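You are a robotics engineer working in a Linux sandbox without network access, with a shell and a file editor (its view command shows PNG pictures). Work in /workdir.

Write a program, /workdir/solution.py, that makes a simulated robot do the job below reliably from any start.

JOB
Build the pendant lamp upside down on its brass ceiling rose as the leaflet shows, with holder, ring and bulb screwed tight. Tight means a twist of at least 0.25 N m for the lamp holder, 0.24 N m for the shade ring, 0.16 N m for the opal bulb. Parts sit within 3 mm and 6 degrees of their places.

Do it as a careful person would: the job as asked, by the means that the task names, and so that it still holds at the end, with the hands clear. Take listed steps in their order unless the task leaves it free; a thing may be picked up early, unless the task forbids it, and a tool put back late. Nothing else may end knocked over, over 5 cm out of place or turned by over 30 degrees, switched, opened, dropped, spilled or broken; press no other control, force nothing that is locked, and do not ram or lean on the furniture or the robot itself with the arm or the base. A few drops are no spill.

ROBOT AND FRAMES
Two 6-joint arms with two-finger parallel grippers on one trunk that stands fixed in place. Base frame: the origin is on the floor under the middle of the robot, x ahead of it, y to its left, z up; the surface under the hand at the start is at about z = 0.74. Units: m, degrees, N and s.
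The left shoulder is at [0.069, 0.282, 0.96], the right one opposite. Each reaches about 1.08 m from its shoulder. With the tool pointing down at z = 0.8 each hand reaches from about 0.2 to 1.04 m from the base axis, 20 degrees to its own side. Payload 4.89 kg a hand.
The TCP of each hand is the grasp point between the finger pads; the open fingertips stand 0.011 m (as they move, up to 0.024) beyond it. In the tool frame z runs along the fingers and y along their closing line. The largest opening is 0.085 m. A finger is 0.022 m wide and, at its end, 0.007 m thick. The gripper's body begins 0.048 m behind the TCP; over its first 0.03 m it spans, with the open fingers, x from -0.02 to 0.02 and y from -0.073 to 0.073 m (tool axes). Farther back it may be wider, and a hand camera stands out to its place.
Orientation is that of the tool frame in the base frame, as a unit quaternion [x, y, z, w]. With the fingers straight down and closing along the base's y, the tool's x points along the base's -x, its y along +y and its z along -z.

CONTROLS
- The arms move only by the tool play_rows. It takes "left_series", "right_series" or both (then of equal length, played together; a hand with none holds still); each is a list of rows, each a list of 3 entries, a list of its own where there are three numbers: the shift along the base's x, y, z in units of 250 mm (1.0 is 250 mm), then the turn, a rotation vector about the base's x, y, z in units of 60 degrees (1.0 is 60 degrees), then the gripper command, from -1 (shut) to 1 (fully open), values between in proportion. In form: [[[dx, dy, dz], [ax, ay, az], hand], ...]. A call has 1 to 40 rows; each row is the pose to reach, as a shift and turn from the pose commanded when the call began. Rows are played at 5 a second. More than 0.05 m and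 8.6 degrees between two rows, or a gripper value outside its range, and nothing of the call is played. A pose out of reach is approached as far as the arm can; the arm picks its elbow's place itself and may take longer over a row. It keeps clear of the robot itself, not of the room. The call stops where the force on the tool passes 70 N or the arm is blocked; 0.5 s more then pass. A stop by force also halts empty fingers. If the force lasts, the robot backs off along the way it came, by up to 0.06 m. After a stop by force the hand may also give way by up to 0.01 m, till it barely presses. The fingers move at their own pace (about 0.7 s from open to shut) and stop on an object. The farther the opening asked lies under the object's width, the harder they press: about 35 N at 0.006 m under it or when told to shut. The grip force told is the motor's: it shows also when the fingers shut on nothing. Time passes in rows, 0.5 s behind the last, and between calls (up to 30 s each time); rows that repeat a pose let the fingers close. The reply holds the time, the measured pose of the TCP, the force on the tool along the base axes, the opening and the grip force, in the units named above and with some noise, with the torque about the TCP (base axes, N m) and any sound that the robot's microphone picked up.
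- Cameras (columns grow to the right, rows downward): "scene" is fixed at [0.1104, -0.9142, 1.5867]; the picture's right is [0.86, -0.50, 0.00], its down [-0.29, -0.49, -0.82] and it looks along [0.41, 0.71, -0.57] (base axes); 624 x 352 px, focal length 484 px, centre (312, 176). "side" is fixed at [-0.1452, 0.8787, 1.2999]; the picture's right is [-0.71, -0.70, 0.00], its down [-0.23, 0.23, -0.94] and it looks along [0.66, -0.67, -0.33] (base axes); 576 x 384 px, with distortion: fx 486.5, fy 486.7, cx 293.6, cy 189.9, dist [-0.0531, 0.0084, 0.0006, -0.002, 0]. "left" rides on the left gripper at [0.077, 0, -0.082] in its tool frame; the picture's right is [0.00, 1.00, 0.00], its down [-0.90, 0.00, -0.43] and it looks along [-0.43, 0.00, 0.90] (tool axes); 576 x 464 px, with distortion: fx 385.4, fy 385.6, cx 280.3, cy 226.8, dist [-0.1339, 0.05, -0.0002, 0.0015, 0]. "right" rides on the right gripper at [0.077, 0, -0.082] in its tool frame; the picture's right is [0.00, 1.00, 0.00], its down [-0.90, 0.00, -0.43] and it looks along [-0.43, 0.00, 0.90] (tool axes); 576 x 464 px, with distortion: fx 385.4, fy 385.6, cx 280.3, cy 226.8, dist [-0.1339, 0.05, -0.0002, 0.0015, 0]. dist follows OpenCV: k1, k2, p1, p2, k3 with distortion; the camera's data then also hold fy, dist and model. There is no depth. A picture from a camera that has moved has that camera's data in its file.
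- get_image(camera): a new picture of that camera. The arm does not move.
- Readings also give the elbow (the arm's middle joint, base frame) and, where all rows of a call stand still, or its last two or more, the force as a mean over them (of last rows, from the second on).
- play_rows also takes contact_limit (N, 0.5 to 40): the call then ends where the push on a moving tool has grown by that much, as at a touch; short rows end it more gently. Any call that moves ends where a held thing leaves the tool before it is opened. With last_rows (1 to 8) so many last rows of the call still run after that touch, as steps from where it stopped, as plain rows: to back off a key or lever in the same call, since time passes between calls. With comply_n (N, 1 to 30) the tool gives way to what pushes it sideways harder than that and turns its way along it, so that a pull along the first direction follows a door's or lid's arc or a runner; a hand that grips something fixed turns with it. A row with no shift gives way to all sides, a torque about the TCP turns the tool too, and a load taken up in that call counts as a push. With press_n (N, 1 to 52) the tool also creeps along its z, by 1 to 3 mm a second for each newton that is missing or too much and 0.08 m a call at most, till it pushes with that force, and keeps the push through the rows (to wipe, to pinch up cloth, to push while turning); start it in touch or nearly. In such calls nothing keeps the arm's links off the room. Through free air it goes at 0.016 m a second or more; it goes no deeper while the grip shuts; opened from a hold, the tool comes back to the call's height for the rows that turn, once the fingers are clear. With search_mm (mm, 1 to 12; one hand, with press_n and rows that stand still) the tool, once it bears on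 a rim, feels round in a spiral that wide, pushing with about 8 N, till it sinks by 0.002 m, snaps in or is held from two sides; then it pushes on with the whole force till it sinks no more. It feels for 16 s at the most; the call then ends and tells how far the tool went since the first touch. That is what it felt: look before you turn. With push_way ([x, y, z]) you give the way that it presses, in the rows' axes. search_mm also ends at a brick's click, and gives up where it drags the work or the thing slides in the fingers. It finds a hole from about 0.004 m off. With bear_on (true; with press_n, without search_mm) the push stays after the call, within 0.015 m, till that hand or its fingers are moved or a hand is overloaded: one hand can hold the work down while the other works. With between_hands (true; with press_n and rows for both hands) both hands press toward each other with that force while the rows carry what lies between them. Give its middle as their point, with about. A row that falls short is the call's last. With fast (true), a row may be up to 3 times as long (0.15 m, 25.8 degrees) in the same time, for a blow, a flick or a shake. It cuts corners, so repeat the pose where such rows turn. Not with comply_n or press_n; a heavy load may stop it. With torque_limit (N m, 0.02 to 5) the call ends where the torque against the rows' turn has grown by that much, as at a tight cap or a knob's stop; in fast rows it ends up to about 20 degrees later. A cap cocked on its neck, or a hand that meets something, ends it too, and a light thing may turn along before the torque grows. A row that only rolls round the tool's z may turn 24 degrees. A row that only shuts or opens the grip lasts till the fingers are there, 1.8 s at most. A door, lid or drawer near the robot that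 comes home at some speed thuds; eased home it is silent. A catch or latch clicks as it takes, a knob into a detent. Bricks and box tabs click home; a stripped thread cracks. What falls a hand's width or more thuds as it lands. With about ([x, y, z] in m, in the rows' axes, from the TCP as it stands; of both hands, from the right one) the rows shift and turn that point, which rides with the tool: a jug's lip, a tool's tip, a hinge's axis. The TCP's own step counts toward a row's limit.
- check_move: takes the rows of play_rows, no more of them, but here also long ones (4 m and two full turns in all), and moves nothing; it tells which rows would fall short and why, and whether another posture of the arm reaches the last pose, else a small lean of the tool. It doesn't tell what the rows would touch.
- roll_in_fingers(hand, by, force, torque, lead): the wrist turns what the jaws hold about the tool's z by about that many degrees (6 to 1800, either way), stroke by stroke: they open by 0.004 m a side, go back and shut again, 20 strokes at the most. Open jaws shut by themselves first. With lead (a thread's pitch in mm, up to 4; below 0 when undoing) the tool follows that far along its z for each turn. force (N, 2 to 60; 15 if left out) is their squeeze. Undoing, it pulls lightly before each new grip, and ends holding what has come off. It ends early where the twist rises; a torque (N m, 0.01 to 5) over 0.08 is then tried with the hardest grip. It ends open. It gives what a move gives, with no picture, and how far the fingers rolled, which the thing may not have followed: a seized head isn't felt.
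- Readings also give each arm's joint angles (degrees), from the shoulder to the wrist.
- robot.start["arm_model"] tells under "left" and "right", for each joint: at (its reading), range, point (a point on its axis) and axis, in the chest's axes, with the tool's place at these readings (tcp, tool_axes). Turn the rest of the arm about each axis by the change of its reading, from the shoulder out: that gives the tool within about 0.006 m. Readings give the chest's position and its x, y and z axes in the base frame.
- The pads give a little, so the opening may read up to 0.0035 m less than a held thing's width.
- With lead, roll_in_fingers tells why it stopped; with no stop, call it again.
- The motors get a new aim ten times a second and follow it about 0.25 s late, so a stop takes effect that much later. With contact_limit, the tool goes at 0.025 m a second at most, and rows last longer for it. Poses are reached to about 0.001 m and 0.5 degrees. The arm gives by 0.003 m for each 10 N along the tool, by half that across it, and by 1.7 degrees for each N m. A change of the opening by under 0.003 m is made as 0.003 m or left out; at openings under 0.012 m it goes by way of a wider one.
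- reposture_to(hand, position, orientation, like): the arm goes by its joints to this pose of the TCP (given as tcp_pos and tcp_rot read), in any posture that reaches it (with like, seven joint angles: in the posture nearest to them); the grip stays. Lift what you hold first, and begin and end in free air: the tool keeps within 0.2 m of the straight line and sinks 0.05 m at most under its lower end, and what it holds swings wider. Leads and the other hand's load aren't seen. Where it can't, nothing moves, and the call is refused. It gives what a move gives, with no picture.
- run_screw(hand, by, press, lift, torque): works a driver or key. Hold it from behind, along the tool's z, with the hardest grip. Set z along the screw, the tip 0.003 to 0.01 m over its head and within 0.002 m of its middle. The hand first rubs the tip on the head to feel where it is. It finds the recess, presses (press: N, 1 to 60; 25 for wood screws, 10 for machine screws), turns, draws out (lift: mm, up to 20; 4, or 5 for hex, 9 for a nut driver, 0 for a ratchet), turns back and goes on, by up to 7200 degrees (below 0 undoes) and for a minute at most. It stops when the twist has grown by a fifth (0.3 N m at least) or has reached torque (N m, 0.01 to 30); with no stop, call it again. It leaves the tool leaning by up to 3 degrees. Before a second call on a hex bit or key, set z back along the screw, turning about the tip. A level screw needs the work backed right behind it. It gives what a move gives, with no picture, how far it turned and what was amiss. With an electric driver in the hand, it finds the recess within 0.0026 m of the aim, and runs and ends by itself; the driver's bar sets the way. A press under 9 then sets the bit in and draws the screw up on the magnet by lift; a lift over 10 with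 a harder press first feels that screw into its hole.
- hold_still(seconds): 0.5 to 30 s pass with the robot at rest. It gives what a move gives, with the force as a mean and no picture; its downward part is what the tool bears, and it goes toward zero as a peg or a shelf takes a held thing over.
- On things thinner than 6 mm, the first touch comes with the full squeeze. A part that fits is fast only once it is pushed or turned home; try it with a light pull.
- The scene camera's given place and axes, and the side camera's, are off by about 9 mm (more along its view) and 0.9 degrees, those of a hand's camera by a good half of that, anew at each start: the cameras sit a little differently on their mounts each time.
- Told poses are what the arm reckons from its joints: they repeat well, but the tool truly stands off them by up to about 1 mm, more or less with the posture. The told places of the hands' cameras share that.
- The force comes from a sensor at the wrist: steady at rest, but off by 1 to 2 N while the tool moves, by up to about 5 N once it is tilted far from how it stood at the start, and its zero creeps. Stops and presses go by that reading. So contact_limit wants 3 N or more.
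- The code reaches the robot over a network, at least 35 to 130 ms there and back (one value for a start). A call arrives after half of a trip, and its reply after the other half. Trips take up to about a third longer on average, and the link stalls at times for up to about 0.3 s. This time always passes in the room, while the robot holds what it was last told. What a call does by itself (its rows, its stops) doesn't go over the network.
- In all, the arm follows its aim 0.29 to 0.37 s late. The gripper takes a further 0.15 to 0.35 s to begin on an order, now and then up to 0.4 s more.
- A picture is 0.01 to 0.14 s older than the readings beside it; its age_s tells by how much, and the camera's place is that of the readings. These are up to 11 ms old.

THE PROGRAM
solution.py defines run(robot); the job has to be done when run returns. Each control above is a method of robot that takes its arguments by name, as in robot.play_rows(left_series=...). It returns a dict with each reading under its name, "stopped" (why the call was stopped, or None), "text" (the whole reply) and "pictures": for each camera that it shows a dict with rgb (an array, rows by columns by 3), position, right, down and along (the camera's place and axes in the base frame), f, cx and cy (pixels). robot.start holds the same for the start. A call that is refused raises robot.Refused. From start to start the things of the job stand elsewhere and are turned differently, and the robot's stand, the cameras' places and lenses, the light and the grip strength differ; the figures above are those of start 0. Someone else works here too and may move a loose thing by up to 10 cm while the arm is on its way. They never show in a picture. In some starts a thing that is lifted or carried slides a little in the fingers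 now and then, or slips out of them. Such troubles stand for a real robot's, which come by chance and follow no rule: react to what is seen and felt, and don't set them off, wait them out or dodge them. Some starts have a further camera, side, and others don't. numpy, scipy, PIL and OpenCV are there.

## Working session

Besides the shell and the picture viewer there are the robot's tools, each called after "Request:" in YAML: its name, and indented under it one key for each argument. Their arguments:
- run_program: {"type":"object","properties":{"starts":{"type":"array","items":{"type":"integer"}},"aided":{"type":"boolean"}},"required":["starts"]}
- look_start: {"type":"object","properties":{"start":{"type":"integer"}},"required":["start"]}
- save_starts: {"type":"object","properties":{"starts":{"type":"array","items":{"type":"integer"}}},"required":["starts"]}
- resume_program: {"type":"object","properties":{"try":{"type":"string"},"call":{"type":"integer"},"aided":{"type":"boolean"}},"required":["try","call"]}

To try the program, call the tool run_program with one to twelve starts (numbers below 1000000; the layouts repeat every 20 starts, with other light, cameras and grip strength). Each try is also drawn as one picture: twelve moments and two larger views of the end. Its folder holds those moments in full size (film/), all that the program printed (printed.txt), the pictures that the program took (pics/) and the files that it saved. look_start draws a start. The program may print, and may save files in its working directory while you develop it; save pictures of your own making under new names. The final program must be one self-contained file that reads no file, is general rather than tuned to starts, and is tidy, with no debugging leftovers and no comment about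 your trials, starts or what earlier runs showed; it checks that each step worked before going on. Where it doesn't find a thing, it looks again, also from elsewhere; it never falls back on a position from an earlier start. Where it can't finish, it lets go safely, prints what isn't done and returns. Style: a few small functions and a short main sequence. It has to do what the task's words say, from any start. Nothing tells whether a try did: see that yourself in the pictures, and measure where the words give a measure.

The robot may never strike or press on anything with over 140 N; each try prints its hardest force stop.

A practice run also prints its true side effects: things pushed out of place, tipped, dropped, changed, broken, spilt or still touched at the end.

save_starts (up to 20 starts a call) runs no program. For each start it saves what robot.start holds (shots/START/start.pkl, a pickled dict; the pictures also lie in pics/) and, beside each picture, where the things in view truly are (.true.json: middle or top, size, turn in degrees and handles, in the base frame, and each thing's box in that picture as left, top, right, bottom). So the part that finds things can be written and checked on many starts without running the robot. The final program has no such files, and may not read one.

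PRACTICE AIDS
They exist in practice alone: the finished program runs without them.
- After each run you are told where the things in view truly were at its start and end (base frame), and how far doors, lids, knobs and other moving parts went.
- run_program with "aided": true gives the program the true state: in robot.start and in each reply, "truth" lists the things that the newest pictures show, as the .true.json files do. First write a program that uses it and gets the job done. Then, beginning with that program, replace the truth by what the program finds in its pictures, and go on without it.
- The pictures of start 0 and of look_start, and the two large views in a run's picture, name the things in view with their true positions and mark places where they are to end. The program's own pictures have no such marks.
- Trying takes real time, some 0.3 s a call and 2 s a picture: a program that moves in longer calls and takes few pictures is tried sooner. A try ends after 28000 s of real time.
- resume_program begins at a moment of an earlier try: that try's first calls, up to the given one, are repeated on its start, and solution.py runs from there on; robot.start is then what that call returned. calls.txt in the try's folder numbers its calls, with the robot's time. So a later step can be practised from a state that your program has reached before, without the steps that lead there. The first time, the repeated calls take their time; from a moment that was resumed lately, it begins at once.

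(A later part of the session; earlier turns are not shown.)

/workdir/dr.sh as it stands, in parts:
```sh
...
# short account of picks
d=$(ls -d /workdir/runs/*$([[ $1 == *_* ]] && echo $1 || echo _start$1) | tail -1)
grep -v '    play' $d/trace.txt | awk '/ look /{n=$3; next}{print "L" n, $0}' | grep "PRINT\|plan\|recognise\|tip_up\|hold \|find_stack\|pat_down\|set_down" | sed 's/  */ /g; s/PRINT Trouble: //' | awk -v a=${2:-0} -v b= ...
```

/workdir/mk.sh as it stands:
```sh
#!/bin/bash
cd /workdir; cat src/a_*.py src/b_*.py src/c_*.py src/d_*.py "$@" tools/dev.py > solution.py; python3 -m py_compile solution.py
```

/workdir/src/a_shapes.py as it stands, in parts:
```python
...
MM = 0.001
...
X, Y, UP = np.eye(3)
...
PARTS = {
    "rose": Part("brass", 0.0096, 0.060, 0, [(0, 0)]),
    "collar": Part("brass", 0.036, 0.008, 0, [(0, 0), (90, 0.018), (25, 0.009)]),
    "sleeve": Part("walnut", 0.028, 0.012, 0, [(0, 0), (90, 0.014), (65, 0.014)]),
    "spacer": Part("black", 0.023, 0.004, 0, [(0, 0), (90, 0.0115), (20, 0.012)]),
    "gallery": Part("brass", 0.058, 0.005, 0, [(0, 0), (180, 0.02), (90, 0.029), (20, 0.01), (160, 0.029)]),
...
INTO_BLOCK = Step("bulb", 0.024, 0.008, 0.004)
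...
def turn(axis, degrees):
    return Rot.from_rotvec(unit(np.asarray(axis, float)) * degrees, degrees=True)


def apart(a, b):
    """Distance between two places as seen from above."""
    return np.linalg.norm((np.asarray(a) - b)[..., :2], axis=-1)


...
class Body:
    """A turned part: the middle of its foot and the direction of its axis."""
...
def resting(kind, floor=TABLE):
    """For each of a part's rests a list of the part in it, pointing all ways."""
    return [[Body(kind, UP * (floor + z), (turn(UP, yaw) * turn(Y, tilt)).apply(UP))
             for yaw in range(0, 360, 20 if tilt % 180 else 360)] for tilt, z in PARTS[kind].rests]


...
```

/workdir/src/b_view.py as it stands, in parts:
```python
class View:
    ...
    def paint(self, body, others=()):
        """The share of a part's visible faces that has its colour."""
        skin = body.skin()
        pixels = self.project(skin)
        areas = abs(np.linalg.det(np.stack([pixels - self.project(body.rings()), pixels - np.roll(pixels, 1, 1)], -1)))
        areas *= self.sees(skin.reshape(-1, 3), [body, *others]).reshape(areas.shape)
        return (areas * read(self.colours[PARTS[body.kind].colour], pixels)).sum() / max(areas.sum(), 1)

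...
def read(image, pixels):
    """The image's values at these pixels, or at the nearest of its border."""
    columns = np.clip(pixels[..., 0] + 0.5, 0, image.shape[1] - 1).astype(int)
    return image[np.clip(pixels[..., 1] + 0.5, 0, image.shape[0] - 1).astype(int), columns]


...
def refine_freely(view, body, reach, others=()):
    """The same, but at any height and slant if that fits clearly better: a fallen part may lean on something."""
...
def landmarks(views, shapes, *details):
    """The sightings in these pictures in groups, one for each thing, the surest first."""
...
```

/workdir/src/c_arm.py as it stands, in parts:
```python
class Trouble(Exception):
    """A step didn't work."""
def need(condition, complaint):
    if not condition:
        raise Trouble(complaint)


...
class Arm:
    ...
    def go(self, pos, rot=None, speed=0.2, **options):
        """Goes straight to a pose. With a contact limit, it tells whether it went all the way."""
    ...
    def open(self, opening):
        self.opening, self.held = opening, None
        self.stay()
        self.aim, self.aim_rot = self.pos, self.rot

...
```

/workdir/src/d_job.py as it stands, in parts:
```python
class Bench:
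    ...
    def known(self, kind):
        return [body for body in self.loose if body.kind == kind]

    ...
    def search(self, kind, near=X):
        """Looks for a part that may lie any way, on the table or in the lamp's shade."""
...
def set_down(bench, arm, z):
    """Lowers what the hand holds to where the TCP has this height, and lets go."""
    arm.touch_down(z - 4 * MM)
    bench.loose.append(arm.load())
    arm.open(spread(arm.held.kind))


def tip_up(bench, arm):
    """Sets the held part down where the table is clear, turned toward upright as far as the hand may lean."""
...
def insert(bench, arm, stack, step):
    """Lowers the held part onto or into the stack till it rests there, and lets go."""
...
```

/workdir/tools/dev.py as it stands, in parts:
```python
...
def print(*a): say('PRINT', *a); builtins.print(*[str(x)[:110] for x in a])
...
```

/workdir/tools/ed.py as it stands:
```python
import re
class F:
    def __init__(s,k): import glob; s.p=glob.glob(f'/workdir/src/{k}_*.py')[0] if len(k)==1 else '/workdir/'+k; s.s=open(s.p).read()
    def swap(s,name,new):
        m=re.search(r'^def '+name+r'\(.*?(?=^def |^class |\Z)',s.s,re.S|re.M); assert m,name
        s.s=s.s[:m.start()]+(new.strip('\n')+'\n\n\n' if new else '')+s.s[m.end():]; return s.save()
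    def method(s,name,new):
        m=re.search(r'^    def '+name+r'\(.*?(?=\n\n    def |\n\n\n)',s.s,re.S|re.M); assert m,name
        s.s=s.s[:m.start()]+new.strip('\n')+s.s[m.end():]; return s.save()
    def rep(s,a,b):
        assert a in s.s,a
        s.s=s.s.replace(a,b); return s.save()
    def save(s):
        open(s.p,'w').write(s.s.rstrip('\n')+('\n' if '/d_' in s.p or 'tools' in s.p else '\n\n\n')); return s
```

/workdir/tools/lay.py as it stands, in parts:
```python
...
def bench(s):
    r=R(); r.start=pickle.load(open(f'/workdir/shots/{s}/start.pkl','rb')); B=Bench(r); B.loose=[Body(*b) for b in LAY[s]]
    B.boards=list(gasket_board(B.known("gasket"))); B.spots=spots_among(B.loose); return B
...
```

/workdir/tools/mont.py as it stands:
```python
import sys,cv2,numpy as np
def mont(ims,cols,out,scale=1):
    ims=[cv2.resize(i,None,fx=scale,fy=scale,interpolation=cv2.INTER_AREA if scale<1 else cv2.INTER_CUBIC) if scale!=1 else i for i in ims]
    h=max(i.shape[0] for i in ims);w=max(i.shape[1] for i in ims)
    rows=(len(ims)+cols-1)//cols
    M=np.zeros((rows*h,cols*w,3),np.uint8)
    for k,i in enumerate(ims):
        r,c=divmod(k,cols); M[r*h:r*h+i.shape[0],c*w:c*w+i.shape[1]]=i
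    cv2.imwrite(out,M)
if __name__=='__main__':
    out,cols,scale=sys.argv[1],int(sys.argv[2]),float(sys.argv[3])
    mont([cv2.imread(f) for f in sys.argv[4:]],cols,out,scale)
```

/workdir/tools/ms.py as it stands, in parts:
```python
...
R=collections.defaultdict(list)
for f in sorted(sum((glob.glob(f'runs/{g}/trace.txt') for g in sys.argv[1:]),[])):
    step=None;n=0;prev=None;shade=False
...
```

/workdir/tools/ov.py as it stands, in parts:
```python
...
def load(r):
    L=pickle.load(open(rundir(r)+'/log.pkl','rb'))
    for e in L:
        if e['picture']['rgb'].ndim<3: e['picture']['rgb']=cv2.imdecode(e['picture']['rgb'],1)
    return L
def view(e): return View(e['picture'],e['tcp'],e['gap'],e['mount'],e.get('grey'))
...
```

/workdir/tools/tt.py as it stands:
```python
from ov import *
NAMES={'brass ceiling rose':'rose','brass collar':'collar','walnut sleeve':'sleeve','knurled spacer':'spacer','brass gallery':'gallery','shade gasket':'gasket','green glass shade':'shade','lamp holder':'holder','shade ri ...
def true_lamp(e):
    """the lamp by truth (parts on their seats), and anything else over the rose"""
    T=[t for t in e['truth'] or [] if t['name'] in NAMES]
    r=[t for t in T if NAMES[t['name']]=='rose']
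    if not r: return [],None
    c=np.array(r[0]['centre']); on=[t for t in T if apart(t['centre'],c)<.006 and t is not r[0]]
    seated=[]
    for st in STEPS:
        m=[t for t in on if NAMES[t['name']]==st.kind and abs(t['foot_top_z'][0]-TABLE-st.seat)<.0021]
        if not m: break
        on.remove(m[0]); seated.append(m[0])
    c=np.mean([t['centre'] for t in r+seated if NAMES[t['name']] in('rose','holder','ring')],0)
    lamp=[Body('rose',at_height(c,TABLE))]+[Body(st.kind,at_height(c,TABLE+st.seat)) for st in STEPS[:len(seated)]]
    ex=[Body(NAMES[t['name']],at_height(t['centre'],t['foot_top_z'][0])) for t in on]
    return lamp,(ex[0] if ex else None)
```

```bash
cd /workdir && cat > /tmp/e.py <<'E'
import sys; sys.path.insert(0,'tools')
from ed import F
F('b').rep('''        masks = {"green"''','''        dusk = cv2.blur(np.clip(light, -0.8, 0) * self.open, (101, 101)).clip(-0.3)
        masks = {"green"''').rep("(light > 0.28)}","(light > 0.28 + dusk)}")
a=F('a')
a.rep('''# comes to rest when lowered, and its seat. Screwed parts have a pitch and a least twist.
Step = namedtuple("Step", "kind mouth rest seat pitch twist", defaults=(0, 0))''','''# comes to rest when lowered, and its seat. Then the least twist of a screwed part, and how far the hand may lean.
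Step = namedtuple("Step", "kind mouth rest seat twist lean", defaults=(0, 40))''')
a.rep('0.089, 0.001, 0.25)','0.089, twist=0.25)').rep('0.126, 0.0025, 0.24)','0.126, twist=0.24)').rep('0.127, 0.0036, 0.16)','0.127, twist=0.16)')
a.rep('0.146, 0.122)','0.146, 0.122, lean=20)').rep('0.024, 0.008, 0.004)','0.024, 0.008, 0.004, lean=70)')
d=F('d')
d.rep('arm.held.tilt > (110 if step is INTO_BLOCK else 140)','arm.held.tilt > 180 - step.lean')
d.rep('''    found = [body for body in found if body.support > 0.41 and body''','''    enough = {"collar": 0.41, "ring": 0.53, "shade": 0.53}.get(step.kind, 0.62)
    found = [body for body in found if body.support > enough and body''')
d.rep('''    def travel(self''','''    def lacks(self, kind):
        return sum(body.kind == kind for body in self.lamp + self.loose) < 1 + (kind == "gasket")

    def travel(self''')
d.method('take_stock','''
    def take_stock(self, groups, enough):
        """Updates the loose things from the groups of sightings that score enough."""
        seen = sorted((group[0] for group in groups if group[0].score > enough), key=lambda body: -body.score)
        candidates, self.loose = seen + self.loose, []
        for body in candidates:
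            if self.lacks(body.kind) and all(apart(other.middle, body.middle) > 0.035 for other in self.known(body.kind)):
                self.loose.append(body)
''')
d.rep('''            if self.take_stock(groups, enough):
                return
        raise Trouble(f"the {kind} is nowhere to be seen")''','''            self.take_stock(groups, enough)
            if not self.lacks(kind):
                break
        need(self.known(kind), f"the {kind} is nowhere to be seen")''')
d.rep('''    need(bench.take_stock(landmarks(pictures, [resting(kind)[0] for kind in PARTS]), 0.5), "no parts are in sight")
''','''    bench.take_stock(landmarks(pictures, [resting(kind)[0] for kind in PARTS]), 0.5)
    need(bench.loose, "no parts are in sight")
''')
d.rep('''    for _ in range(5):
        if not bench.known(kind):
            bench.search(kind)
        old =''','''    if bench.lacks(kind):
        bench.search(kind)
    for _ in range(5):
        old =''')
d.rep('''        arm.go(over, rot)
        if np.linalg''','''        arm.go(over, rot, speed=0.1 if arm.held else 0.2)
        if np.linalg''').rep('arm.go(over, rot * turn(UP, wrist))','arm.go(over, rot * turn(UP, wrist), speed=0.1 if arm.held else 0.2)')
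d.swap('free_hands','''
def free_hands(bench):
    """Puts down what a hand still holds, the large parts where they came from, and opens both."""
    for arm in bench.arms:
        if arm.held is None or arm.squeeze < 8 or arm.gap < 1.5 * MM:
            arm.open(min(arm.gap + 0.012, 0.085))
        elif arm.held.kind in ("rose", "shade", "bulb"):
            pos, rot = arm.source
            bench.travel(arm, pos + UP * 0.03, rot)
            set_down(bench, arm, pos[2])
        else:
            tip_up(bench, arm)
''')
d.rep('(Trouble, robot.Refused)','(Trouble, ValueError, robot.Refused)')
E
python3 /tmp/e.py && grep -n "pitch" src/* tools/*.py | head; python3 tools/t10.py | cut -c1-200; python3 - <<'E'
import sys; sys.path.insert(0,'/workdir/tools')
from ov import *
L=load('025_start38')
g=Body('gasket',[.888,.0465,.7463],[-.12,-.28,.95])
for i in (99,100,132,163):
    v=view(L[i]); b=refine_freely(v,g,8*MM)
    print(i,round(b.support,2),'paint',round(v.paint(b),2),[round(x[0].score,2) for x in landmarks([v],resting('gasket'),[],refine_freely)])
E
```

```text
rose low ['0.84@26', '0.85@49', '0.88@43'] med 0.92 err 12 false ['0.21@35 gallery', '0.19@32 gallery']
collar low ['0.82@26', '0.87@39', '0.88@43'] med 0.92 err 2 false ['0.46@32 gallery', '0.46@40 gallery']
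sleeve low ['0.84@25', '0.84@26', '0.84@31'] med 0.91 err 3 false ['0.17@30 [ 0.6  -0.13  0.76]', '0.13@43 [ 0.69 -0.12  0.76]']
spacer low ['0.79@26', '0.82@31', '0.83@29'] med 0.90 err 1 false ['0.44@37 block', '0.43@36 [0.49 0.27 0.75]']
gallery low ['0.74@33', '0.75@26', '0.75@24'] med 0.82 err 2 false ['0.35@34 ring', '0.35@27 ring']
holder low ['0.42@32', '0.60@35', '0.70@30'] med 0.79 err 1 false ['0.21@40 [ 0.55 -0.24  0.77]', '0.21@46 [0.89 0.76 0.77]']
gasket low ['0.75@38', '0.79@43', '0.80@38'] med 0.86 err 2 false ['0.32@29 bulb', '0.32@37 bulb']
shade low ['0.63@42', '0.69@38', '0.70@31'] med 0.80 err 2 false ['0.10@42 [ 0.83 -0.32  0.76]', '0.09@32 [ 0.87 -0.34  0.76]']
ring low ['0.84@47', '0.84@40', '0.85@27'] med 0.90 err 2 false ['0.43@32 gallery', '0.41@31 gallery']
bulb low ['0.79@36', '0.83@47', '0.84@28'] med 0.88 err 2 false ['0.47@26 gasket', '0.42@30 gasket']
block low ['0.75@27', '0.82@26', '0.86@47'] med 0.95 err 2 false ['0.44@44 gasket', '0.40@29 gasket']
99 0.82 paint 0.88 [np.float64(0.7)]
100 0.87 paint 0.91 [np.float64(0.75)]
132 0.73 paint 0.83 [np.float64(0.71)]
163 0.72 paint 0.83 [np.float64(0.76)]
```

```bash
cd /workdir && ./mk.sh && tail -5 solution.py | cut -c1-100
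```

```text
        _run(robot)
    finally:
        say('cpu', round(time.process_time()-t0))
        for e in LOG: e['picture'] = dict(e['picture'], rgb=cv2.imencode('.png', e['picture']['rgb']
        pickle.dump(LOG, open('log.pkl', 'wb')); open('trace.txt', 'w').write('\n'.join(TRACE)+'\n')
```

Request:
run_program:
  starts: [50,52]
  aided: true

```text
start 50: the program ran to its end; ended at 1011 s after 615 calls; force stops 0; side effects: none; picture: runs/026_start50/film.png
truly, at the start (base frame, m): brass ceiling rose middle [0.686, 0.088, 0.789], turned 104.0 degrees; brass collar middle [0.506, -0.005, 0.748], turned 53.0 degrees; walnut sleeve middle [0.552, 0.063, 0.757], turned -143.0 degrees; knurled spacer middle [0.611, 0.202, 0.747], turned -107.0 degrees; brass gallery middle [0.656, 0.308, 0.75], turned -65.0 degrees; shade gasket middle [0.761, 0.401, 0.757], turned -91.0 degrees; shade gasket middle [0.758, 0.309, 0.757], turned -91.0 degrees; green glass shade middle [0.746, -0.083, 0.764], turned -86.0 degrees; lamp holder middle [0.522, 0.363, 0.768], turned -7.0 degrees; shade ring middle [0.546, 0.275, 0.747], turned 107.0 degrees; opal bulb middle [0.593, -0.065, 0.76], turned -155.0 degrees; bulb holder middle [0.565, -0.16, 0.752], turned -90.0 degrees; gasket holder middle [0.76, 0.355, 0.747], turned -91.0 degrees
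truly, at the end (base frame, m): brass ceiling rose middle [0.676, 0.082, 0.789], turned 25.0 degrees; brass collar middle [0.676, 0.082, 0.77], turned -16.0 degrees; walnut sleeve middle [0.676, 0.082, 0.795], turned 168.0 degrees; knurled spacer middle [0.676, 0.082, 0.819], turned -152.0 degrees; brass gallery middle [0.675, 0.081, 0.836], turned -165.0 degrees; shade gasket middle [0.676, 0.082, 0.864], turned -164.0 degrees; shade gasket middle [0.677, 0.082, 0.856], turned -170.0 degrees; green glass shade middle [0.674, 0.082, 0.882], turned -141.0 degrees; lamp holder middle [0.676, 0.082, 0.857], turned -134.0 degrees; shade ring middle [0.676, 0.082, 0.873], turned 17.0 degrees; opal bulb middle [0.676, 0.082, 0.904], turned 166.0 degrees
The lamp is built.

start 52: the program ran to its end; ended at 1338 s after 826 calls; force stops 0; side effects: none; picture: runs/026_start52/film.png
truly, at the start (base frame, m): brass ceiling rose middle [0.812, -0.08, 0.789], turned -115.0 degrees; brass collar middle [0.551, 0.163, 0.748], turned -62.0 degrees; walnut sleeve middle [0.634, 0.024, 0.757], turned -57.0 degrees; knurled spacer middle [0.579, 0.224, 0.747], turned 92.0 degrees; brass gallery middle [0.642, -0.1, 0.75], turned 143.0 degrees; shade gasket middle [0.83, 0.207, 0.757], turned -112.0 degrees; shade gasket middle [0.796, 0.122, 0.757], turned -112.0 degrees; green glass shade middle [0.845, -0.362, 0.764], turned 62.0 degrees; lamp holder middle [0.547, -0.084, 0.768], turned 87.0 degrees; shade ring middle [0.662, 0.108, 0.747], turned 128.0 degrees; opal bulb middle [0.566, -0.215, 0.76], turned -93.0 degrees; bulb holder middle [0.615, -0.31, 0.752], turned -90.0 degrees; gasket holder middle [0.813, 0.165, 0.747], turned -112.0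 degrees
truly, at the end (base frame, m): brass ceiling rose middle [0.773, -0.066, 0.789], turned 149.0 degrees; brass collar middle [0.773, -0.065, 0.77], turned -170.0 degrees; walnut sleeve middle [0.773, -0.066, 0.795], turned -157.0 degrees; knurled spacer middle [0.773, -0.065, 0.819], turned -63.0 degrees; brass gallery middle [0.773, -0.065, 0.836], turned 52.0 degrees; shade gasket middle [0.773, -0.065, 0.864], turned 176.0 degrees; shade gasket middle [0.772, -0.065, 0.856], turned 131.0 degrees; green glass shade middle [0.771, -0.065, 0.882], turned -11.0 degrees; lamp holder middle [0.773, -0.066, 0.857], turned -21.0 degrees; shade ring middle [0.773, -0.066, 0.873], turned 24.0 degrees; opal bulb middle [0.773, -0.066, 0.904], turned 167.0 degrees; bulb holder middle [0.614, -0.31, 0.752], turned -90.0 degrees
Trouble: the fingers didn't get hold of the sleeve.
The lamp is built.
```

```bash
cd /workdir && cat > tools/fin.py <<'E'
# true offsets and tilts of the parts on the finished lamp
import sys; sys.path.insert(0,'/workdir/tools')
from tt import *
import collections
R=collections.defaultdict(list)
for r in sorted(sum((glob.glob('/workdir/runs/'+a) for a in sys.argv[1:]),[])):
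    if 'The lamp is built' not in open(r+'/trace.txt').read(): continue
    L=pickle.load(open(r+'/log.pkl','rb'))
    for e in L[::-1]:
        T=e['truth'] or []; N=[NAMES.get(t['name']) for t in T]
        if 'holder' in N and 'shade' in N: break
    else: continue
    h=T[N.index('holder')]['centre']
    for n,t in zip(N,T):
        if n and apart(t['centre'],h)<.02: R[n].append((apart(t['centre'],h)*1000,t['tilt'],*((np.array(t['centre'])-h)[:2]*1000)))
for k,v in R.items():
    v=np.array(v,float); print(k,len(v),'off',np.percentile(v[:,0],[50,90,100]).round(1),'tilt',v[:,1].max(),'mean',v[:,2:].mean(0).round(1))
E
python3 tools/fin.py '019*' '02[016]*'
```

```text
rose 24 off [0. 0. 0.] tilt 0.0 mean [0. 0.]
collar 24 off [0. 1. 1.] tilt 0.0 mean [0.1 0.1]
sleeve 24 off [0. 1. 1.] tilt 0.0 mean [0.2 0.1]
spacer 24 off [0.  1.  1.4] tilt 0.0 mean [0.1 0.2]
gallery 24 off [0.5 1.3 1.4] tilt 0.0 mean [0.1 0.2]
gasket 48 off [1.  1.4 2.2] tilt 180.0 mean [0.3 0.1]
shade 24 off [1.4 2.2 2.2] tilt 0.0 mean [-0.8  0.4]
holder 24 off [0. 0. 0.] tilt 0.0 mean [0. 0.]
ring 24 off [0. 0. 0.] tilt 0.0 mean [0. 0.]
bulb 24 off [0. 0. 0.] tilt 0.0 mean [0. 0.]
```

Request:
run_program:
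  starts: [51,53,54,55,56,57,58,59,65,68]
  aided: true

```text
start 51: the program ran to its end; ended at 1051 s after 655 calls; force stops 0; side effects: none; picture: runs/027_start51/film.png
truly, at the start (base frame, m): brass ceiling rose middle [0.709, -0.004, 0.789], turned 0.0 degrees; brass collar middle [0.911, 0.048, 0.748], turned 126.0 degrees; walnut sleeve middle [0.974, 0.143, 0.757], turned 148.0 degrees; knurled spacer middle [0.728, 0.257, 0.747], turned 78.0 degrees; brass gallery middle [0.593, 0.062, 0.75], turned -72.0 degrees; shade gasket middle [0.853, 0.231, 0.757], turned -90.0 degrees; shade gasket middle [0.854, 0.139, 0.757], turned -90.0 degrees; green glass shade middle [0.858, -0.379, 0.764], turned 10.0 degrees; lamp holder middle [0.629, 0.244, 0.768], turned 101.0 degrees; shade ring middle [0.87, -0.047, 0.747], turned -94.0 degrees; opal bulb middle [0.735, -0.114, 0.761], turned 175.0 degrees; bulb holder middle [0.665, -0.31, 0.752], turned -90.0 degrees; gasket holder middle [0.854, 0.185, 0.747], turned -90.0 degrees
truly, at the end (base frame, m): brass ceiling rose middle [0.696, 0.0, 0.789], turned -98.0 degrees; brass collar middle [0.696, 0.0, 0.77], turned 93.0 degrees; walnut sleeve middle [0.696, 0.0, 0.795], turned 38.0 degrees; knurled spacer middle [0.696, -0.001, 0.819], turned -63.0 degrees; brass gallery middle [0.696, 0.001, 0.836], turned -176.0 degrees; shade gasket middle [0.695, 0.0, 0.864], turned 141.0 degrees; shade gasket middle [0.695, 0.0, 0.856], turned 144.0 degrees; green glass shade middle [0.695, 0.001, 0.882], turned -62.0 degrees; lamp holder middle [0.696, 0.0, 0.857], turned -36.0 degrees; shade ring middle [0.696, 0.0, 0.873], turned 140.0 degrees; opal bulb middle [0.696,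 0.0, 0.904], turned 173.0 degrees; bulb holder middle [0.664, -0.309, 0.752], turned -90.0 degrees
Trouble: the fingers didn't get hold of the collar.
The lamp is built.

start 53: the program ran to its end; ended at 1051 s after 646 calls; force stops 0; side effects: none; picture: runs/027_start53/film.png
truly, at the start (base frame, m): brass ceiling rose middle [0.748, -0.024, 0.789], turned 123.0 degrees; brass collar middle [0.757, 0.093, 0.748], turned 95.0 degrees; walnut sleeve middle [0.611, 0.251, 0.757], turned -146.0 degrees; knurled spacer middle [0.641, 0.114, 0.747], turned 176.0 degrees; brass gallery middle [0.716, 0.35, 0.75], turned -87.0 degrees; shade gasket middle [0.914, 0.222, 0.757], turned -82.0 degrees; shade gasket middle [0.926, 0.131, 0.757], turned -82.0 degrees; green glass shade middle [0.85, -0.302, 0.764], turned -10.0 degrees; lamp holder middle [0.723, 0.255, 0.768], turned -80.0 degrees; shade ring middle [0.618, -0.09, 0.747], turned 1.0 degrees; opal bulb middle [0.628, -0.188, 0.761], turned -136.0 degrees; bulb holder middle [0.665, -0.31, 0.752], turned -90.0 degrees; gasket holder middle [0.92, 0.176, 0.747], turned -82.0 degrees
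truly, at the end (base frame, m): brass ceiling rose middle [0.746, -0.008, 0.789], turned 9.0 degrees; brass collar middle [0.746, -0.008, 0.77], turned -32.0 degrees; walnut sleeve middle [0.745, -0.008, 0.795], turned 89.0 degrees; knurled spacer middle [0.746, -0.008, 0.819], turned 96.0 degrees; brass gallery middle [0.746, -0.008, 0.836], turned 168.0 degrees; shade gasket middle [0.745, -0.009, 0.864], turned 125.0 degrees; shade gasket middle [0.747, -0.008, 0.856], turned 122.0 degrees; green glass shade middle [0.746, -0.007, 0.882], turned -106.0 degrees; lamp holder middle [0.746, -0.008, 0.857], turned 125.0 degrees; shade ring middle [0.746, -0.008, 0.873], turned -94.0 degrees; opal bulb middle [0.746, -0.008, 0.904], turned 179.0 degrees; bulb holder middle [0.665, -0.31, 0.752], turned -90.0 degrees
The lamp is built.

start 54: the program ran to its end; ended at 794 s after 484 calls; force stops 0; side effects: none; picture: runs/027_start54/film.png
truly, at the start (base frame, m): brass ceiling rose middle [0.8, -0.007, 0.789], turned 2.0 degrees; brass collar middle [0.598, 0.125, 0.748], turned 112.0 degrees; walnut sleeve middle [0.605, -0.174, 0.757], turned -152.0 degrees; knurled spacer middle [0.65, 0.23, 0.747], turned -61.0 degrees; brass gallery middle [0.581, 0.23, 0.75], turned 108.0 degrees; shade gasket middle [0.835, 0.205, 0.757], turned -110.0 degrees; shade gasket middle [0.805, 0.118, 0.757], turned -110.0 degrees; green glass shade middle [0.826, -0.268, 0.764], turned 92.0 degrees; lamp holder middle [0.691, 0.082, 0.768], turned -117.0 degrees; shade ring middle [0.684, -0.152, 0.747], turned 108.0 degrees; opal bulb middle [0.684, -0.034, 0.761], turned 72.0 degrees; bulb holder middle [0.615, -0.31, 0.752], turned -90.0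 degrees
truly, at the end (base frame, m): brass ceiling rose middle [0.802, -0.005, 0.789], turned -22.0 degrees; brass collar middle [0.802, -0.006, 0.77], turned 93.0 degrees; walnut sleeve middle [0.802, -0.005, 0.795], turned -179.0 degrees; knurled spacer middle [0.802, -0.005, 0.819], turned -162.0 degrees; brass gallery middle [0.802, -0.006, 0.836], turned 64.0 degrees; shade gasket middle [0.802, -0.006, 0.879], turned -125.0 degrees; shade gasket middle [0.801, -0.006, 0.856], turned -110.0 degrees; green glass shade middle [0.801, -0.006, 0.882], turned 114.0 degrees; lamp holder middle [0.802, -0.005, 0.857], turned -152.0 degrees; shade ring middle [0.684, -0.152, 0.747], turned 108.0 degrees; opal bulb middle [0.615, -0.31, 0.781], turned 129.0 degrees; bulb holder middle [0.614, -0.31, 0.752], turned -90.0 degrees
Trouble: the gasket isn't on its seat.
Trouble: the fingers met something on their way to the gasket.
Trouble: the fingers met something on their way to the gasket.
Trouble: the fingers met something on their way to the gasket.
Trouble: the fingers met something on their way to the gasket.
Not fitted: gasket, ring, bulb.

start 55: the program ran to its end; ended at 1231 s after 775 calls; force stops 0; side effects: none; picture: runs/027_start55/film.png
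truly, at the start (base frame, m): brass ceiling rose middle [0.736, -0.03, 0.789], turned 107.0 degrees; brass collar middle [0.853, 0.086, 0.748], turned 46.0 degrees; walnut sleeve middle [0.603, 0.333, 0.757], turned 94.0 degrees; knurled spacer middle [0.588, 0.064, 0.747], turned -135.0 degrees; brass gallery middle [0.632, 0.264, 0.75], turned 165.0 degrees; shade gasket middle [0.839, 0.263, 0.757], turned -115.0 degrees; shade gasket middle [0.8, 0.179, 0.757], turned -115.0 degrees; green glass shade middle [0.793, -0.249, 0.764], turned -7.0 degrees; lamp holder middle [0.549, 0.169, 0.768], turned 5.0 degrees; shade ring middle [0.865, -0.082, 0.747], turned 17.0 degrees; opal bulb middle [0.624, -0.165, 0.761], turned -46.0 degrees; bulb holder middle [0.615, -0.26, 0.752], turned -90.0 degrees; gasket holder middle [0.819, 0.221, 0.747], turned -115.0 degrees
truly, at the end (base frame, m): brass ceiling rose middle [0.722, -0.027, 0.789], turned 28.0 degrees; brass collar middle [0.722, -0.027, 0.77], turned -32.0 degrees; walnut sleeve middle [0.722, -0.026, 0.795], turned 5.0 degrees; knurled spacer middle [0.722, -0.027, 0.819], turned 132.0 degrees; brass gallery middle [0.722, -0.027, 0.836], turned 63.0 degrees; shade gasket middle [0.722, -0.026, 0.864], turned 147.0 degrees; shade gasket middle [0.723, -0.026, 0.856], turned 147.0 degrees; green glass shade middle [0.722, -0.026, 0.882], turned -70.0 degrees; lamp holder middle [0.722, -0.027, 0.857], turned -98.0 degrees; shade ring middle [0.722, -0.027, 0.873], turned -180.0 degrees; opal bulb middle [0.722, -0.027, 0.904], turned 144.0 degrees; bulb holder middle [0.615, -0.261, 0.752], turned -90.0 degrees
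The lamp is built.

start 56: the program ran to its end; ended at 1079 s after 658 calls; force stops 0; side effects: none; picture: runs/027_start56/film.png
truly, at the start (base frame, m): brass ceiling rose middle [0.688, 0.103, 0.789], turned 97.0 degrees; brass collar middle [0.65, 0.202, 0.748], turned 174.0 degrees; walnut sleeve middle [0.595, 0.353, 0.757], turned -63.0 degrees; knurled spacer middle [0.703, 0.208, 0.747], turned 162.0 degrees; brass gallery middle [0.513, 0.364, 0.75], turned 37.0 degrees; shade gasket middle [0.809, 0.373, 0.757], turned -93.0 degrees; shade gasket middle [0.804, 0.281, 0.757], turned -93.0 degrees; green glass shade middle [0.737, -0.151, 0.764], turned -139.0 degrees; lamp holder middle [0.53, 0.214, 0.768], turned 148.0 degrees; shade ring middle [0.539, 0.05, 0.747], turned -7.0 degrees; opal bulb middle [0.571, -0.081, 0.761], turned -128.0 degrees; bulb holder middle [0.565, -0.16, 0.752], turned -90.0 degrees
truly, at the end (base frame, m): brass ceiling rose middle [0.676, 0.033, 0.789], turned 37.0 degrees; brass collar middle [0.676, 0.033, 0.77], turned 129.0 degrees; walnut sleeve middle [0.675, 0.033, 0.795], turned -129.0 degrees; knurled spacer middle [0.675, 0.034, 0.819], turned 77.0 degrees; brass gallery middle [0.676, 0.034, 0.836], turned -60.0 degrees; shade gasket middle [0.677, 0.034, 0.864], turned 151.0 degrees; shade gasket middle [0.674, 0.033, 0.856], turned 179.0 degrees; green glass shade middle [0.674, 0.033, 0.882], turned 169.0 degrees; lamp holder middle [0.676, 0.033, 0.857], turned 66.0 degrees; shade ring middle [0.676, 0.033, 0.873], turned -46.0 degrees; opal bulb middle [0.676, 0.033, 0.904], turned 154.0 degrees
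Trouble: the left arm stopped in row 5 (left hand): the held thing left the tool; the commanded pose is now th
The lamp is built.

start 57: the program ran to its end; ended at 1162 s after 662 calls; force stops 0; side effects: none; picture: runs/027_start57/film.png
truly, at the start (base frame, m): brass ceiling rose middle [0.694, -0.058, 0.789], turned -68.0 degrees; brass collar middle [0.68, 0.135, 0.748], turned 150.0 degrees; walnut sleeve middle [0.615, 0.089, 0.757], turned 3.0 degrees; knurled spacer middle [0.549, -0.015, 0.747], turned -49.0 degrees; brass gallery middle [0.805, 0.259, 0.75], turned 132.0 degrees; shade gasket middle [0.846, 0.139, 0.757], turned -97.0 degrees; shade gasket middle [0.834, 0.048, 0.757], turned -97.0 degrees; green glass shade middle [0.803, -0.417, 0.764], turned 93.0 degrees; lamp holder middle [0.609, 0.217, 0.768], turned 34.0 degrees; shade ring middle [0.618, -0.219, 0.747], turned -144.0 degrees; opal bulb middle [0.766, -0.249, 0.761], turned -155.0 degrees; bulb holder middle [0.615, -0.36, 0.752], turned -90.0 degrees
truly, at the end (base frame, m): brass ceiling rose middle [0.687, -0.035, 0.789], turned -141.0 degrees; brass collar middle [0.687, -0.034, 0.77], turned 46.0 degrees; walnut sleeve middle [0.687, -0.034, 0.795], turned -82.0 degrees; knurled spacer middle [0.687, -0.034, 0.819], turned -173.0 degrees; brass gallery middle [0.687, -0.034, 0.836], turned 63.0 degrees; shade gasket middle [0.687, -0.035, 0.864], turned 155.0 degrees; shade gasket middle [0.687, -0.033, 0.856], turned 147.0 degrees; green glass shade middle [0.687, -0.033, 0.882], turned 38.0 degrees; lamp holder middle [0.687, -0.035, 0.857], turned -90.0 degrees; shade ring middle [0.687, -0.035, 0.873], turned 145.0 degrees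; opal bulb middle [0.687, -0.035, 0.904], turned -170.0 degrees; bulb holder middle [0.615, -0.361, 0.752], turned -90.0 degrees
Trouble: the left arm stopped in row 5 (left hand): the held thing left the tool; the commanded pose is now th
Trouble: the left arm stopped in row 3 (left hand): the held thing left the tool; the commanded pose is now th
The lamp is built.

start 58: the program ran to its end; ended at 1063 s after 681 calls; force stops 0; side effects: none; picture: runs/027_start58/film.png
truly, at the start (base frame, m): brass ceiling rose middle [0.844, -0.084, 0.789], turned -42.0 degrees; brass collar middle [0.677, -0.174, 0.748], turned -130.0 degrees; walnut sleeve middle [0.83, 0.133, 0.757], turned 56.0 degrees; knurled spacer middle [0.758, 0.201, 0.747], turned -138.0 degrees; brass gallery middle [0.705, -0.076, 0.75], turned 64.0 degrees; shade gasket middle [0.934, 0.158, 0.757], turned -93.0 degrees; shade gasket middle [0.929, 0.066, 0.757], turned -93.0 degrees; green glass shade middle [0.875, -0.337, 0.764], turned 11.0 degrees; lamp holder middle [0.793, 0.058, 0.768], turned 28.0 degrees; shade ring middle [0.611, -0.088, 0.747], turned 135.0 degrees; opal bulb middle [0.687, -0.518, 0.761], turned -176.0 degrees; bulb holder middle [0.665, -0.36, 0.752], turned -90.0 degrees
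truly, at the end (base frame, m): brass ceiling rose middle [0.803, -0.035, 0.789], turned -125.0 degrees; brass collar middle [0.804, -0.035, 0.77], turned 141.0 degrees; walnut sleeve middle [0.804, -0.035, 0.795], turned -123.0 degrees; knurled spacer middle [0.803, -0.035, 0.819], turned 118.0 degrees; brass gallery middle [0.803, -0.035, 0.836], turned -16.0 degrees; shade gasket middle [0.804, -0.035, 0.864], turned -150.0 degrees; shade gasket middle [0.805, -0.036, 0.856], turned 174.0 degrees; green glass shade middle [0.803, -0.035, 0.882], turned -48.0 degrees; lamp holder middle [0.803, -0.035, 0.857], turned -100.0 degrees; shade ring middle [0.803, -0.035, 0.873], turned 59.0 degrees; opal bulb middle [0.803, -0.035, 0.904], turned 174.0 degrees; bulb holder middle [0.664, -0.362, 0.752], turned -91.0 degrees
The lamp is built.

start 59: the program ran to its end; ended at 1043 s after 635 calls; force stops 0; side effects: none; picture: runs/027_start59/film.png
truly, at the start (base frame, m): brass ceiling rose middle [0.734, -0.111, 0.789], turned -157.0 degrees; brass collar middle [0.555, 0.126, 0.748], turned 108.0 degrees; walnut sleeve middle [0.559, 0.056, 0.757], turned 97.0 degrees; knurled spacer middle [0.723, 0.28, 0.747], turned -63.0 degrees; brass gallery middle [0.644, 0.113, 0.75], turned -70.0 degrees; shade gasket middle [0.801, 0.157, 0.757], turned -104.0 degrees; shade gasket middle [0.779, 0.068, 0.757], turned -104.0 degrees; green glass shade middle [0.814, -0.308, 0.764], turned -6.0 degrees; lamp holder middle [0.521, 0.337, 0.768], turned 179.0 degrees; shade ring middle [0.544, -0.202, 0.747], turned 94.0 degrees; opal bulb middle [0.628, -0.406, 0.761], turned 117.0 degrees; bulb holder middle [0.565, -0.31, 0.752],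 turned -90.0 degrees
truly, at the end (base frame, m): brass ceiling rose middle [0.743, -0.111, 0.789], turned 101.0 degrees; brass collar middle [0.742, -0.111, 0.77], turned 16.0 degrees; walnut sleeve middle [0.743, -0.111, 0.795], turned -26.0 degrees; knurled spacer middle [0.743, -0.11, 0.819], turned 169.0 degrees; brass gallery middle [0.743, -0.111, 0.836], turned 170.0 degrees; shade gasket middle [0.743, -0.112, 0.864], turned 152.0 degrees; shade gasket middle [0.743, -0.11, 0.856], turned 169.0 degrees; green glass shade middle [0.742, -0.11, 0.882], turned -79.0 degrees; lamp holder middle [0.743, -0.111, 0.857], turned 30.0 degrees; shade ring middle [0.743, -0.111, 0.873], turned 18.0 degrees; opal bulb middle [0.743, -0.111, 0.904], turned 150.0 degrees; bulb holder middle [0.564, -0.31, 0.752], turned -90.0 degrees
The lamp is built.

start 65: the program ran to its end; ended at 1126 s after 659 calls; force stops 0; side effects: none; picture: runs/027_start65/film.png
truly, at the start (base frame, m): brass ceiling rose middle [0.526, -0.074, 0.789], turned -25.0 degrees; brass collar middle [0.667, 0.034, 0.748], turned -116.0 degrees; walnut sleeve middle [0.532, 0.247, 0.757], turned -3.0 degrees; knurled spacer middle [0.558, 0.327, 0.747], turned 31.0 degrees; brass gallery middle [0.505, 0.395, 0.75], turned -168.0 degrees; shade gasket middle [0.795, 0.314, 0.757], turned -60.0 degrees; shade gasket middle [0.841, 0.235, 0.757], turned -60.0 degrees; green glass shade middle [0.794, -0.202, 0.764], turned -120.0 degrees; lamp holder middle [0.649, 0.46, 0.768], turned -136.0 degrees; shade ring middle [0.828, 0.055, 0.747], turned 45.0 degrees; opal bulb middle [0.616, -0.291, 0.761], turned 102.0 degrees; bulb holder middle [0.565, -0.21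, 0.752], turned -90.0 degrees; gasket holder middle [0.818, 0.274, 0.747], turned -60.0 degrees
truly, at the end (base frame, m): brass ceiling rose middle [0.524, -0.044, 0.789], turned -43.0 degrees; brass collar middle [0.525, -0.044, 0.77], turned -136.0 degrees; walnut sleeve middle [0.524, -0.043, 0.795], turned -62.0 degrees; knurled spacer middle [0.524, -0.044, 0.819], turned 80.0 degrees; brass gallery middle [0.525, -0.043, 0.836], turned 128.0 degrees; shade gasket middle [0.525, -0.044, 0.864], turned -144.0 degrees; shade gasket middle [0.524, -0.044, 0.856], turned -151.0 degrees; green glass shade middle [0.524, -0.043, 0.882], turned -121.0 degrees; lamp holder middle [0.524, -0.044, 0.857], turned 143.0 degrees; shade ring middle [0.524, -0.044, 0.873], turned 2.0 degrees; opal bulb middle [0.524, -0.044, 0.904], turned 154.0 degrees; bulb holder middle [0.565, -0.21, 0.752], turned -90.0 degrees
Trouble: the left arm stopped in row 3 (left hand): the held thing left the tool; the commanded pose is now th
The lamp is built.

start 68: the program ran to its end; ended at 1047 s after 615 calls; force stops 0; side effects: none; picture: runs/027_start68/film.png
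truly, at the start (base frame, m): brass ceiling rose middle [0.798, -0.011, 0.789], turned 102.0 degrees; brass collar middle [0.523, 0.237, 0.748], turned 150.0 degrees; walnut sleeve middle [0.501, 0.135, 0.757], turned 43.0 degrees; knurled spacer middle [0.571, 0.419, 0.747], turned -37.0 degrees; brass gallery middle [0.556, 0.009, 0.75], turned 42.0 degrees; shade gasket middle [0.671, 0.257, 0.757], turned -124.0 degrees; shade gasket middle [0.62, 0.181, 0.757], turned -124.0 degrees; green glass shade middle [0.732, -0.197, 0.764], turned 69.0 degrees; lamp holder middle [0.656, -0.04, 0.768], turned 152.0 degrees; shade ring middle [0.532, -0.091, 0.747], turned -80.0 degrees; opal bulb middle [0.499, -0.172, 0.761], turned 34.0 degrees; gasket holder middle [0.646, 0.219, 0.747], turned -124.0 degrees; bulb holder middle [0.565, -0.21, 0.752], turned -90.0 degrees
truly, at the end (base frame, m): brass ceiling rose middle [0.79, -0.003, 0.789], turned 43.0 degrees; brass collar middle [0.79, -0.003, 0.77], turned 80.0 degrees; walnut sleeve middle [0.791, -0.003, 0.795], turned -1.0 degrees; knurled spacer middle [0.79, -0.003, 0.819], turned -92.0 degrees; brass gallery middle [0.79, -0.003, 0.836], turned -27.0 degrees; shade gasket middle [0.791, -0.003, 0.864], turned 162.0 degrees; shade gasket middle [0.79, -0.003, 0.856], turned -179.0 degrees; green glass shade middle [0.79, -0.002, 0.882], turned 32.0 degrees; lamp holder middle [0.79, -0.003, 0.857], turned 81.0 degrees; shade ring middle [0.79, -0.003, 0.873], turned -139.0 degrees; opal bulb middle [0.79, -0.003, 0.904], turned 150.0 degrees; bulb holder middle [0.566, -0.207, 0.752], turned -87.0 degrees
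The lamp is built.
```

```bash
cd /workdir; grep -v '    play' runs/027_start54/trace.txt | awk '/ look /{n=$3; next}{print "L" n, $0}' | sed -n '/fit_part shade/,$p' | sed -n '/fit_part gasket/,$p' | grep -v "follow" | cut -c1-150 | head -24; sed -n '/fit_part shade/,$p' runs/027_start54/trace.txt | sed -n '/insert.*gasket/,/PRINT/p' | grep "conta\|gap 1[0-9]\.\|press" | cut -c1-130
```

```text
L45 583 >> fit_part gasket
L45 583 >> pick gasket
L45 583   plan <gasket [835.6 204.5  15. ] s0.96> left cost 9.0 [-15.   0.   0.] [ 0.7 -7.3]
L46 594   recognise <gasket [835.8 205.3  15. ] s0.90> 0.96
L46 604 >> insert left gasket
L47 609   hold <gasket [800.6  -5.8 180.4] ax [-0.01 -0.    1.  ] s0.93> 0
L48 612   hold <gasket [802.2  -5.9 159.8] ax [-0.01 -0.    1.  ] s0.94> 0
L49 623   measure None None
L50 626   measure None None
L51 628   measure None None
L51 628 >> pat_down left gasket
L52 648   measure None None
L53 650   measure None None
L54 653   measure None None
L54 653 PRINT Trouble: the gasket isn't on its seat.
L54 653 >> free_hands
L54 656 >> fit_part gasket
L55 659   measure None None
L56 662   measure None None
L57 665   measure None None
L57 665 >> pick gasket
L63 691   plan <gasket [800.4  -5.9 138. ] ax [ 0.25 -0.15  0.96] s0.88> right cost 16.7 [89. -9. 15.] [ 0.79 74.72]
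L64 705   recognise <gasket [801.2  -6.4 138. ] ax [ 0.26 -0.14  0.96] s0.90> 0.95
L64 709 PRINT Trouble: the fingers met something on their way to the gasket.
617     play 364 conta=4 l [792.1 -26.3 909.7] tilt 0.4 F [ 0.7 -0.9  1.3] T 0.02 gap 9.9 31.1 w -7.5 stop 3 (left): the force on 
619     play 365  l [792.1 -26.3 909.7] tilt 0.4 F [ 0.6 -0.9  0.8] T 0.02 gap 16.0 0.0 w -7.5  
620     play 366  l [792.4 -26.4 950.7] tilt 0.4 F [ 0.6 -0.2  0. ] T -0.01 gap 16.0 0.0 w -7.5  
633     play 376 conta=4 l [801.6  -5.3 910.9] tilt 0.3 F [ 0.8 -0.4  0.6] T 0.02 gap 43.3 0.6 w -100.4 stop 6 (left): the force o
642     play 383 conta=4 l [802.6  -5.4 906.4] tilt 0.3 F [ 0.8 -0.7  1.3] T 0.02 gap 43.5 1.1 w -10.3 stop 8 (left): the force on
```

```bash
cd /workdir && python3 tools/ov.py 027_start54 -0.8 3 48 49 51 52 54 64; cat > /tmp/q.py <<'E'
import sys; sys.path.insert(0,'tools')
from tt import *
L=load('027_start54')
for i in (48,49,52,64,len(L)-1):
    print(i,[(t['centre'],t['tilt']) for t in L[i]['truth'] if NAMES.get(t['name']) in('gasket','holder')])
E
python3 /tmp/q.py; for f in runs/02[167]*/trace.txt; do echo -n "${f:5:11} "; awk '/>> insert .* gasket/{on=1} on&&/conta/{last=$0} on&&/play/&&/gap 1[5-7]\.[0-9] 0/{match(last,/\[[^]]*\]/); z=substr(last,RSTART+RLENGTH-6,5); match(last,/gap [0-9.]*/); printf "%s %s | ", z, substr(last,RSTART,RLENGTH); on=0}' $f; echo; done
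```

```text
48 [([0.802, -0.006, 0.901], 0), ([0.801, -0.006, 0.856], 0), ([0.802, -0.005, 0.857], 0)]
49 [([0.803, -0.006, 0.879], 19), ([0.801, -0.006, 0.856], 0), ([0.802, -0.005, 0.857], 0)]
52 [([0.802, -0.006, 0.879], 17), ([0.801, -0.006, 0.856], 0), ([0.802, -0.005, 0.857], 0)]
64 [([0.802, -0.006, 0.879], 17), ([0.801, -0.006, 0.856], 0), ([0.802, -0.005, 0.857], 0)]
76 [([0.802, -0.006, 0.879], 18), ([0.801, -0.006, 0.856], 0), ([0.802, -0.005, 0.857], 0)]
021_start30 909.4 gap 10.1 | 909.4 gap 10.1 | 
021_start32 908.8 gap 10.1 | 909.  gap 10.1 | 
021_start38 910.8 gap 6.3 | 908.9 gap 9.9 | 
021_start40 909.9 gap 10.0 | 909.2 gap 9.7 | 
021_start41 909.3 gap 9.9 | 909.1 gap 9.6 | 
021_start42 908.9 gap 10.1 | 909.  gap 10.1 | 
021_start43 908.8 gap 10.1 | 908.9 gap 10.1 | 
021_start44 909.7 gap 10.0 | 909.7 gap 10.0 | 
021_start46 909.4 gap 10.0 | 909.5 gap 10.0 | 
021_start47 909.5 gap 10.1 | 909.6 gap 10.1 | 
021_start49 909.7 gap 10.1 | 909.9 gap 10.1 | 
026_start50 909.5 gap 9.9 | 909.1 gap 9.9 | 
026_start52 909.5 gap 10.1 | 909.8 gap 10.1 | 
027_start51 909.5 gap 10.1 | 909.2 gap 10.1 | 
027_start53 908.1 gap 10.0 | 908.6 gap 10.0 | 
027_start54 909.6 gap 9.9 | 909.7 gap 9.9 | 
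027_start55 909.7 gap 10.0 | 909.6 gap 10.0 | 
027_start56 909.4 gap 9.9 | 909.2 gap 9.9 | 
027_start57 909.5 gap 9.9 | 908.8 gap 9.9 | 
027_start58 909.  gap 9.9 | 908.4 gap 9.9 | 
027_start59 909.1 gap 9.1 | 909.1 gap 10.1 | 
027_start65 909.7 gap 10.1 | 909.6 gap 9.5 | 
027_start68 908.5 gap 10.0 | 908.2 gap 9.2 | 
```

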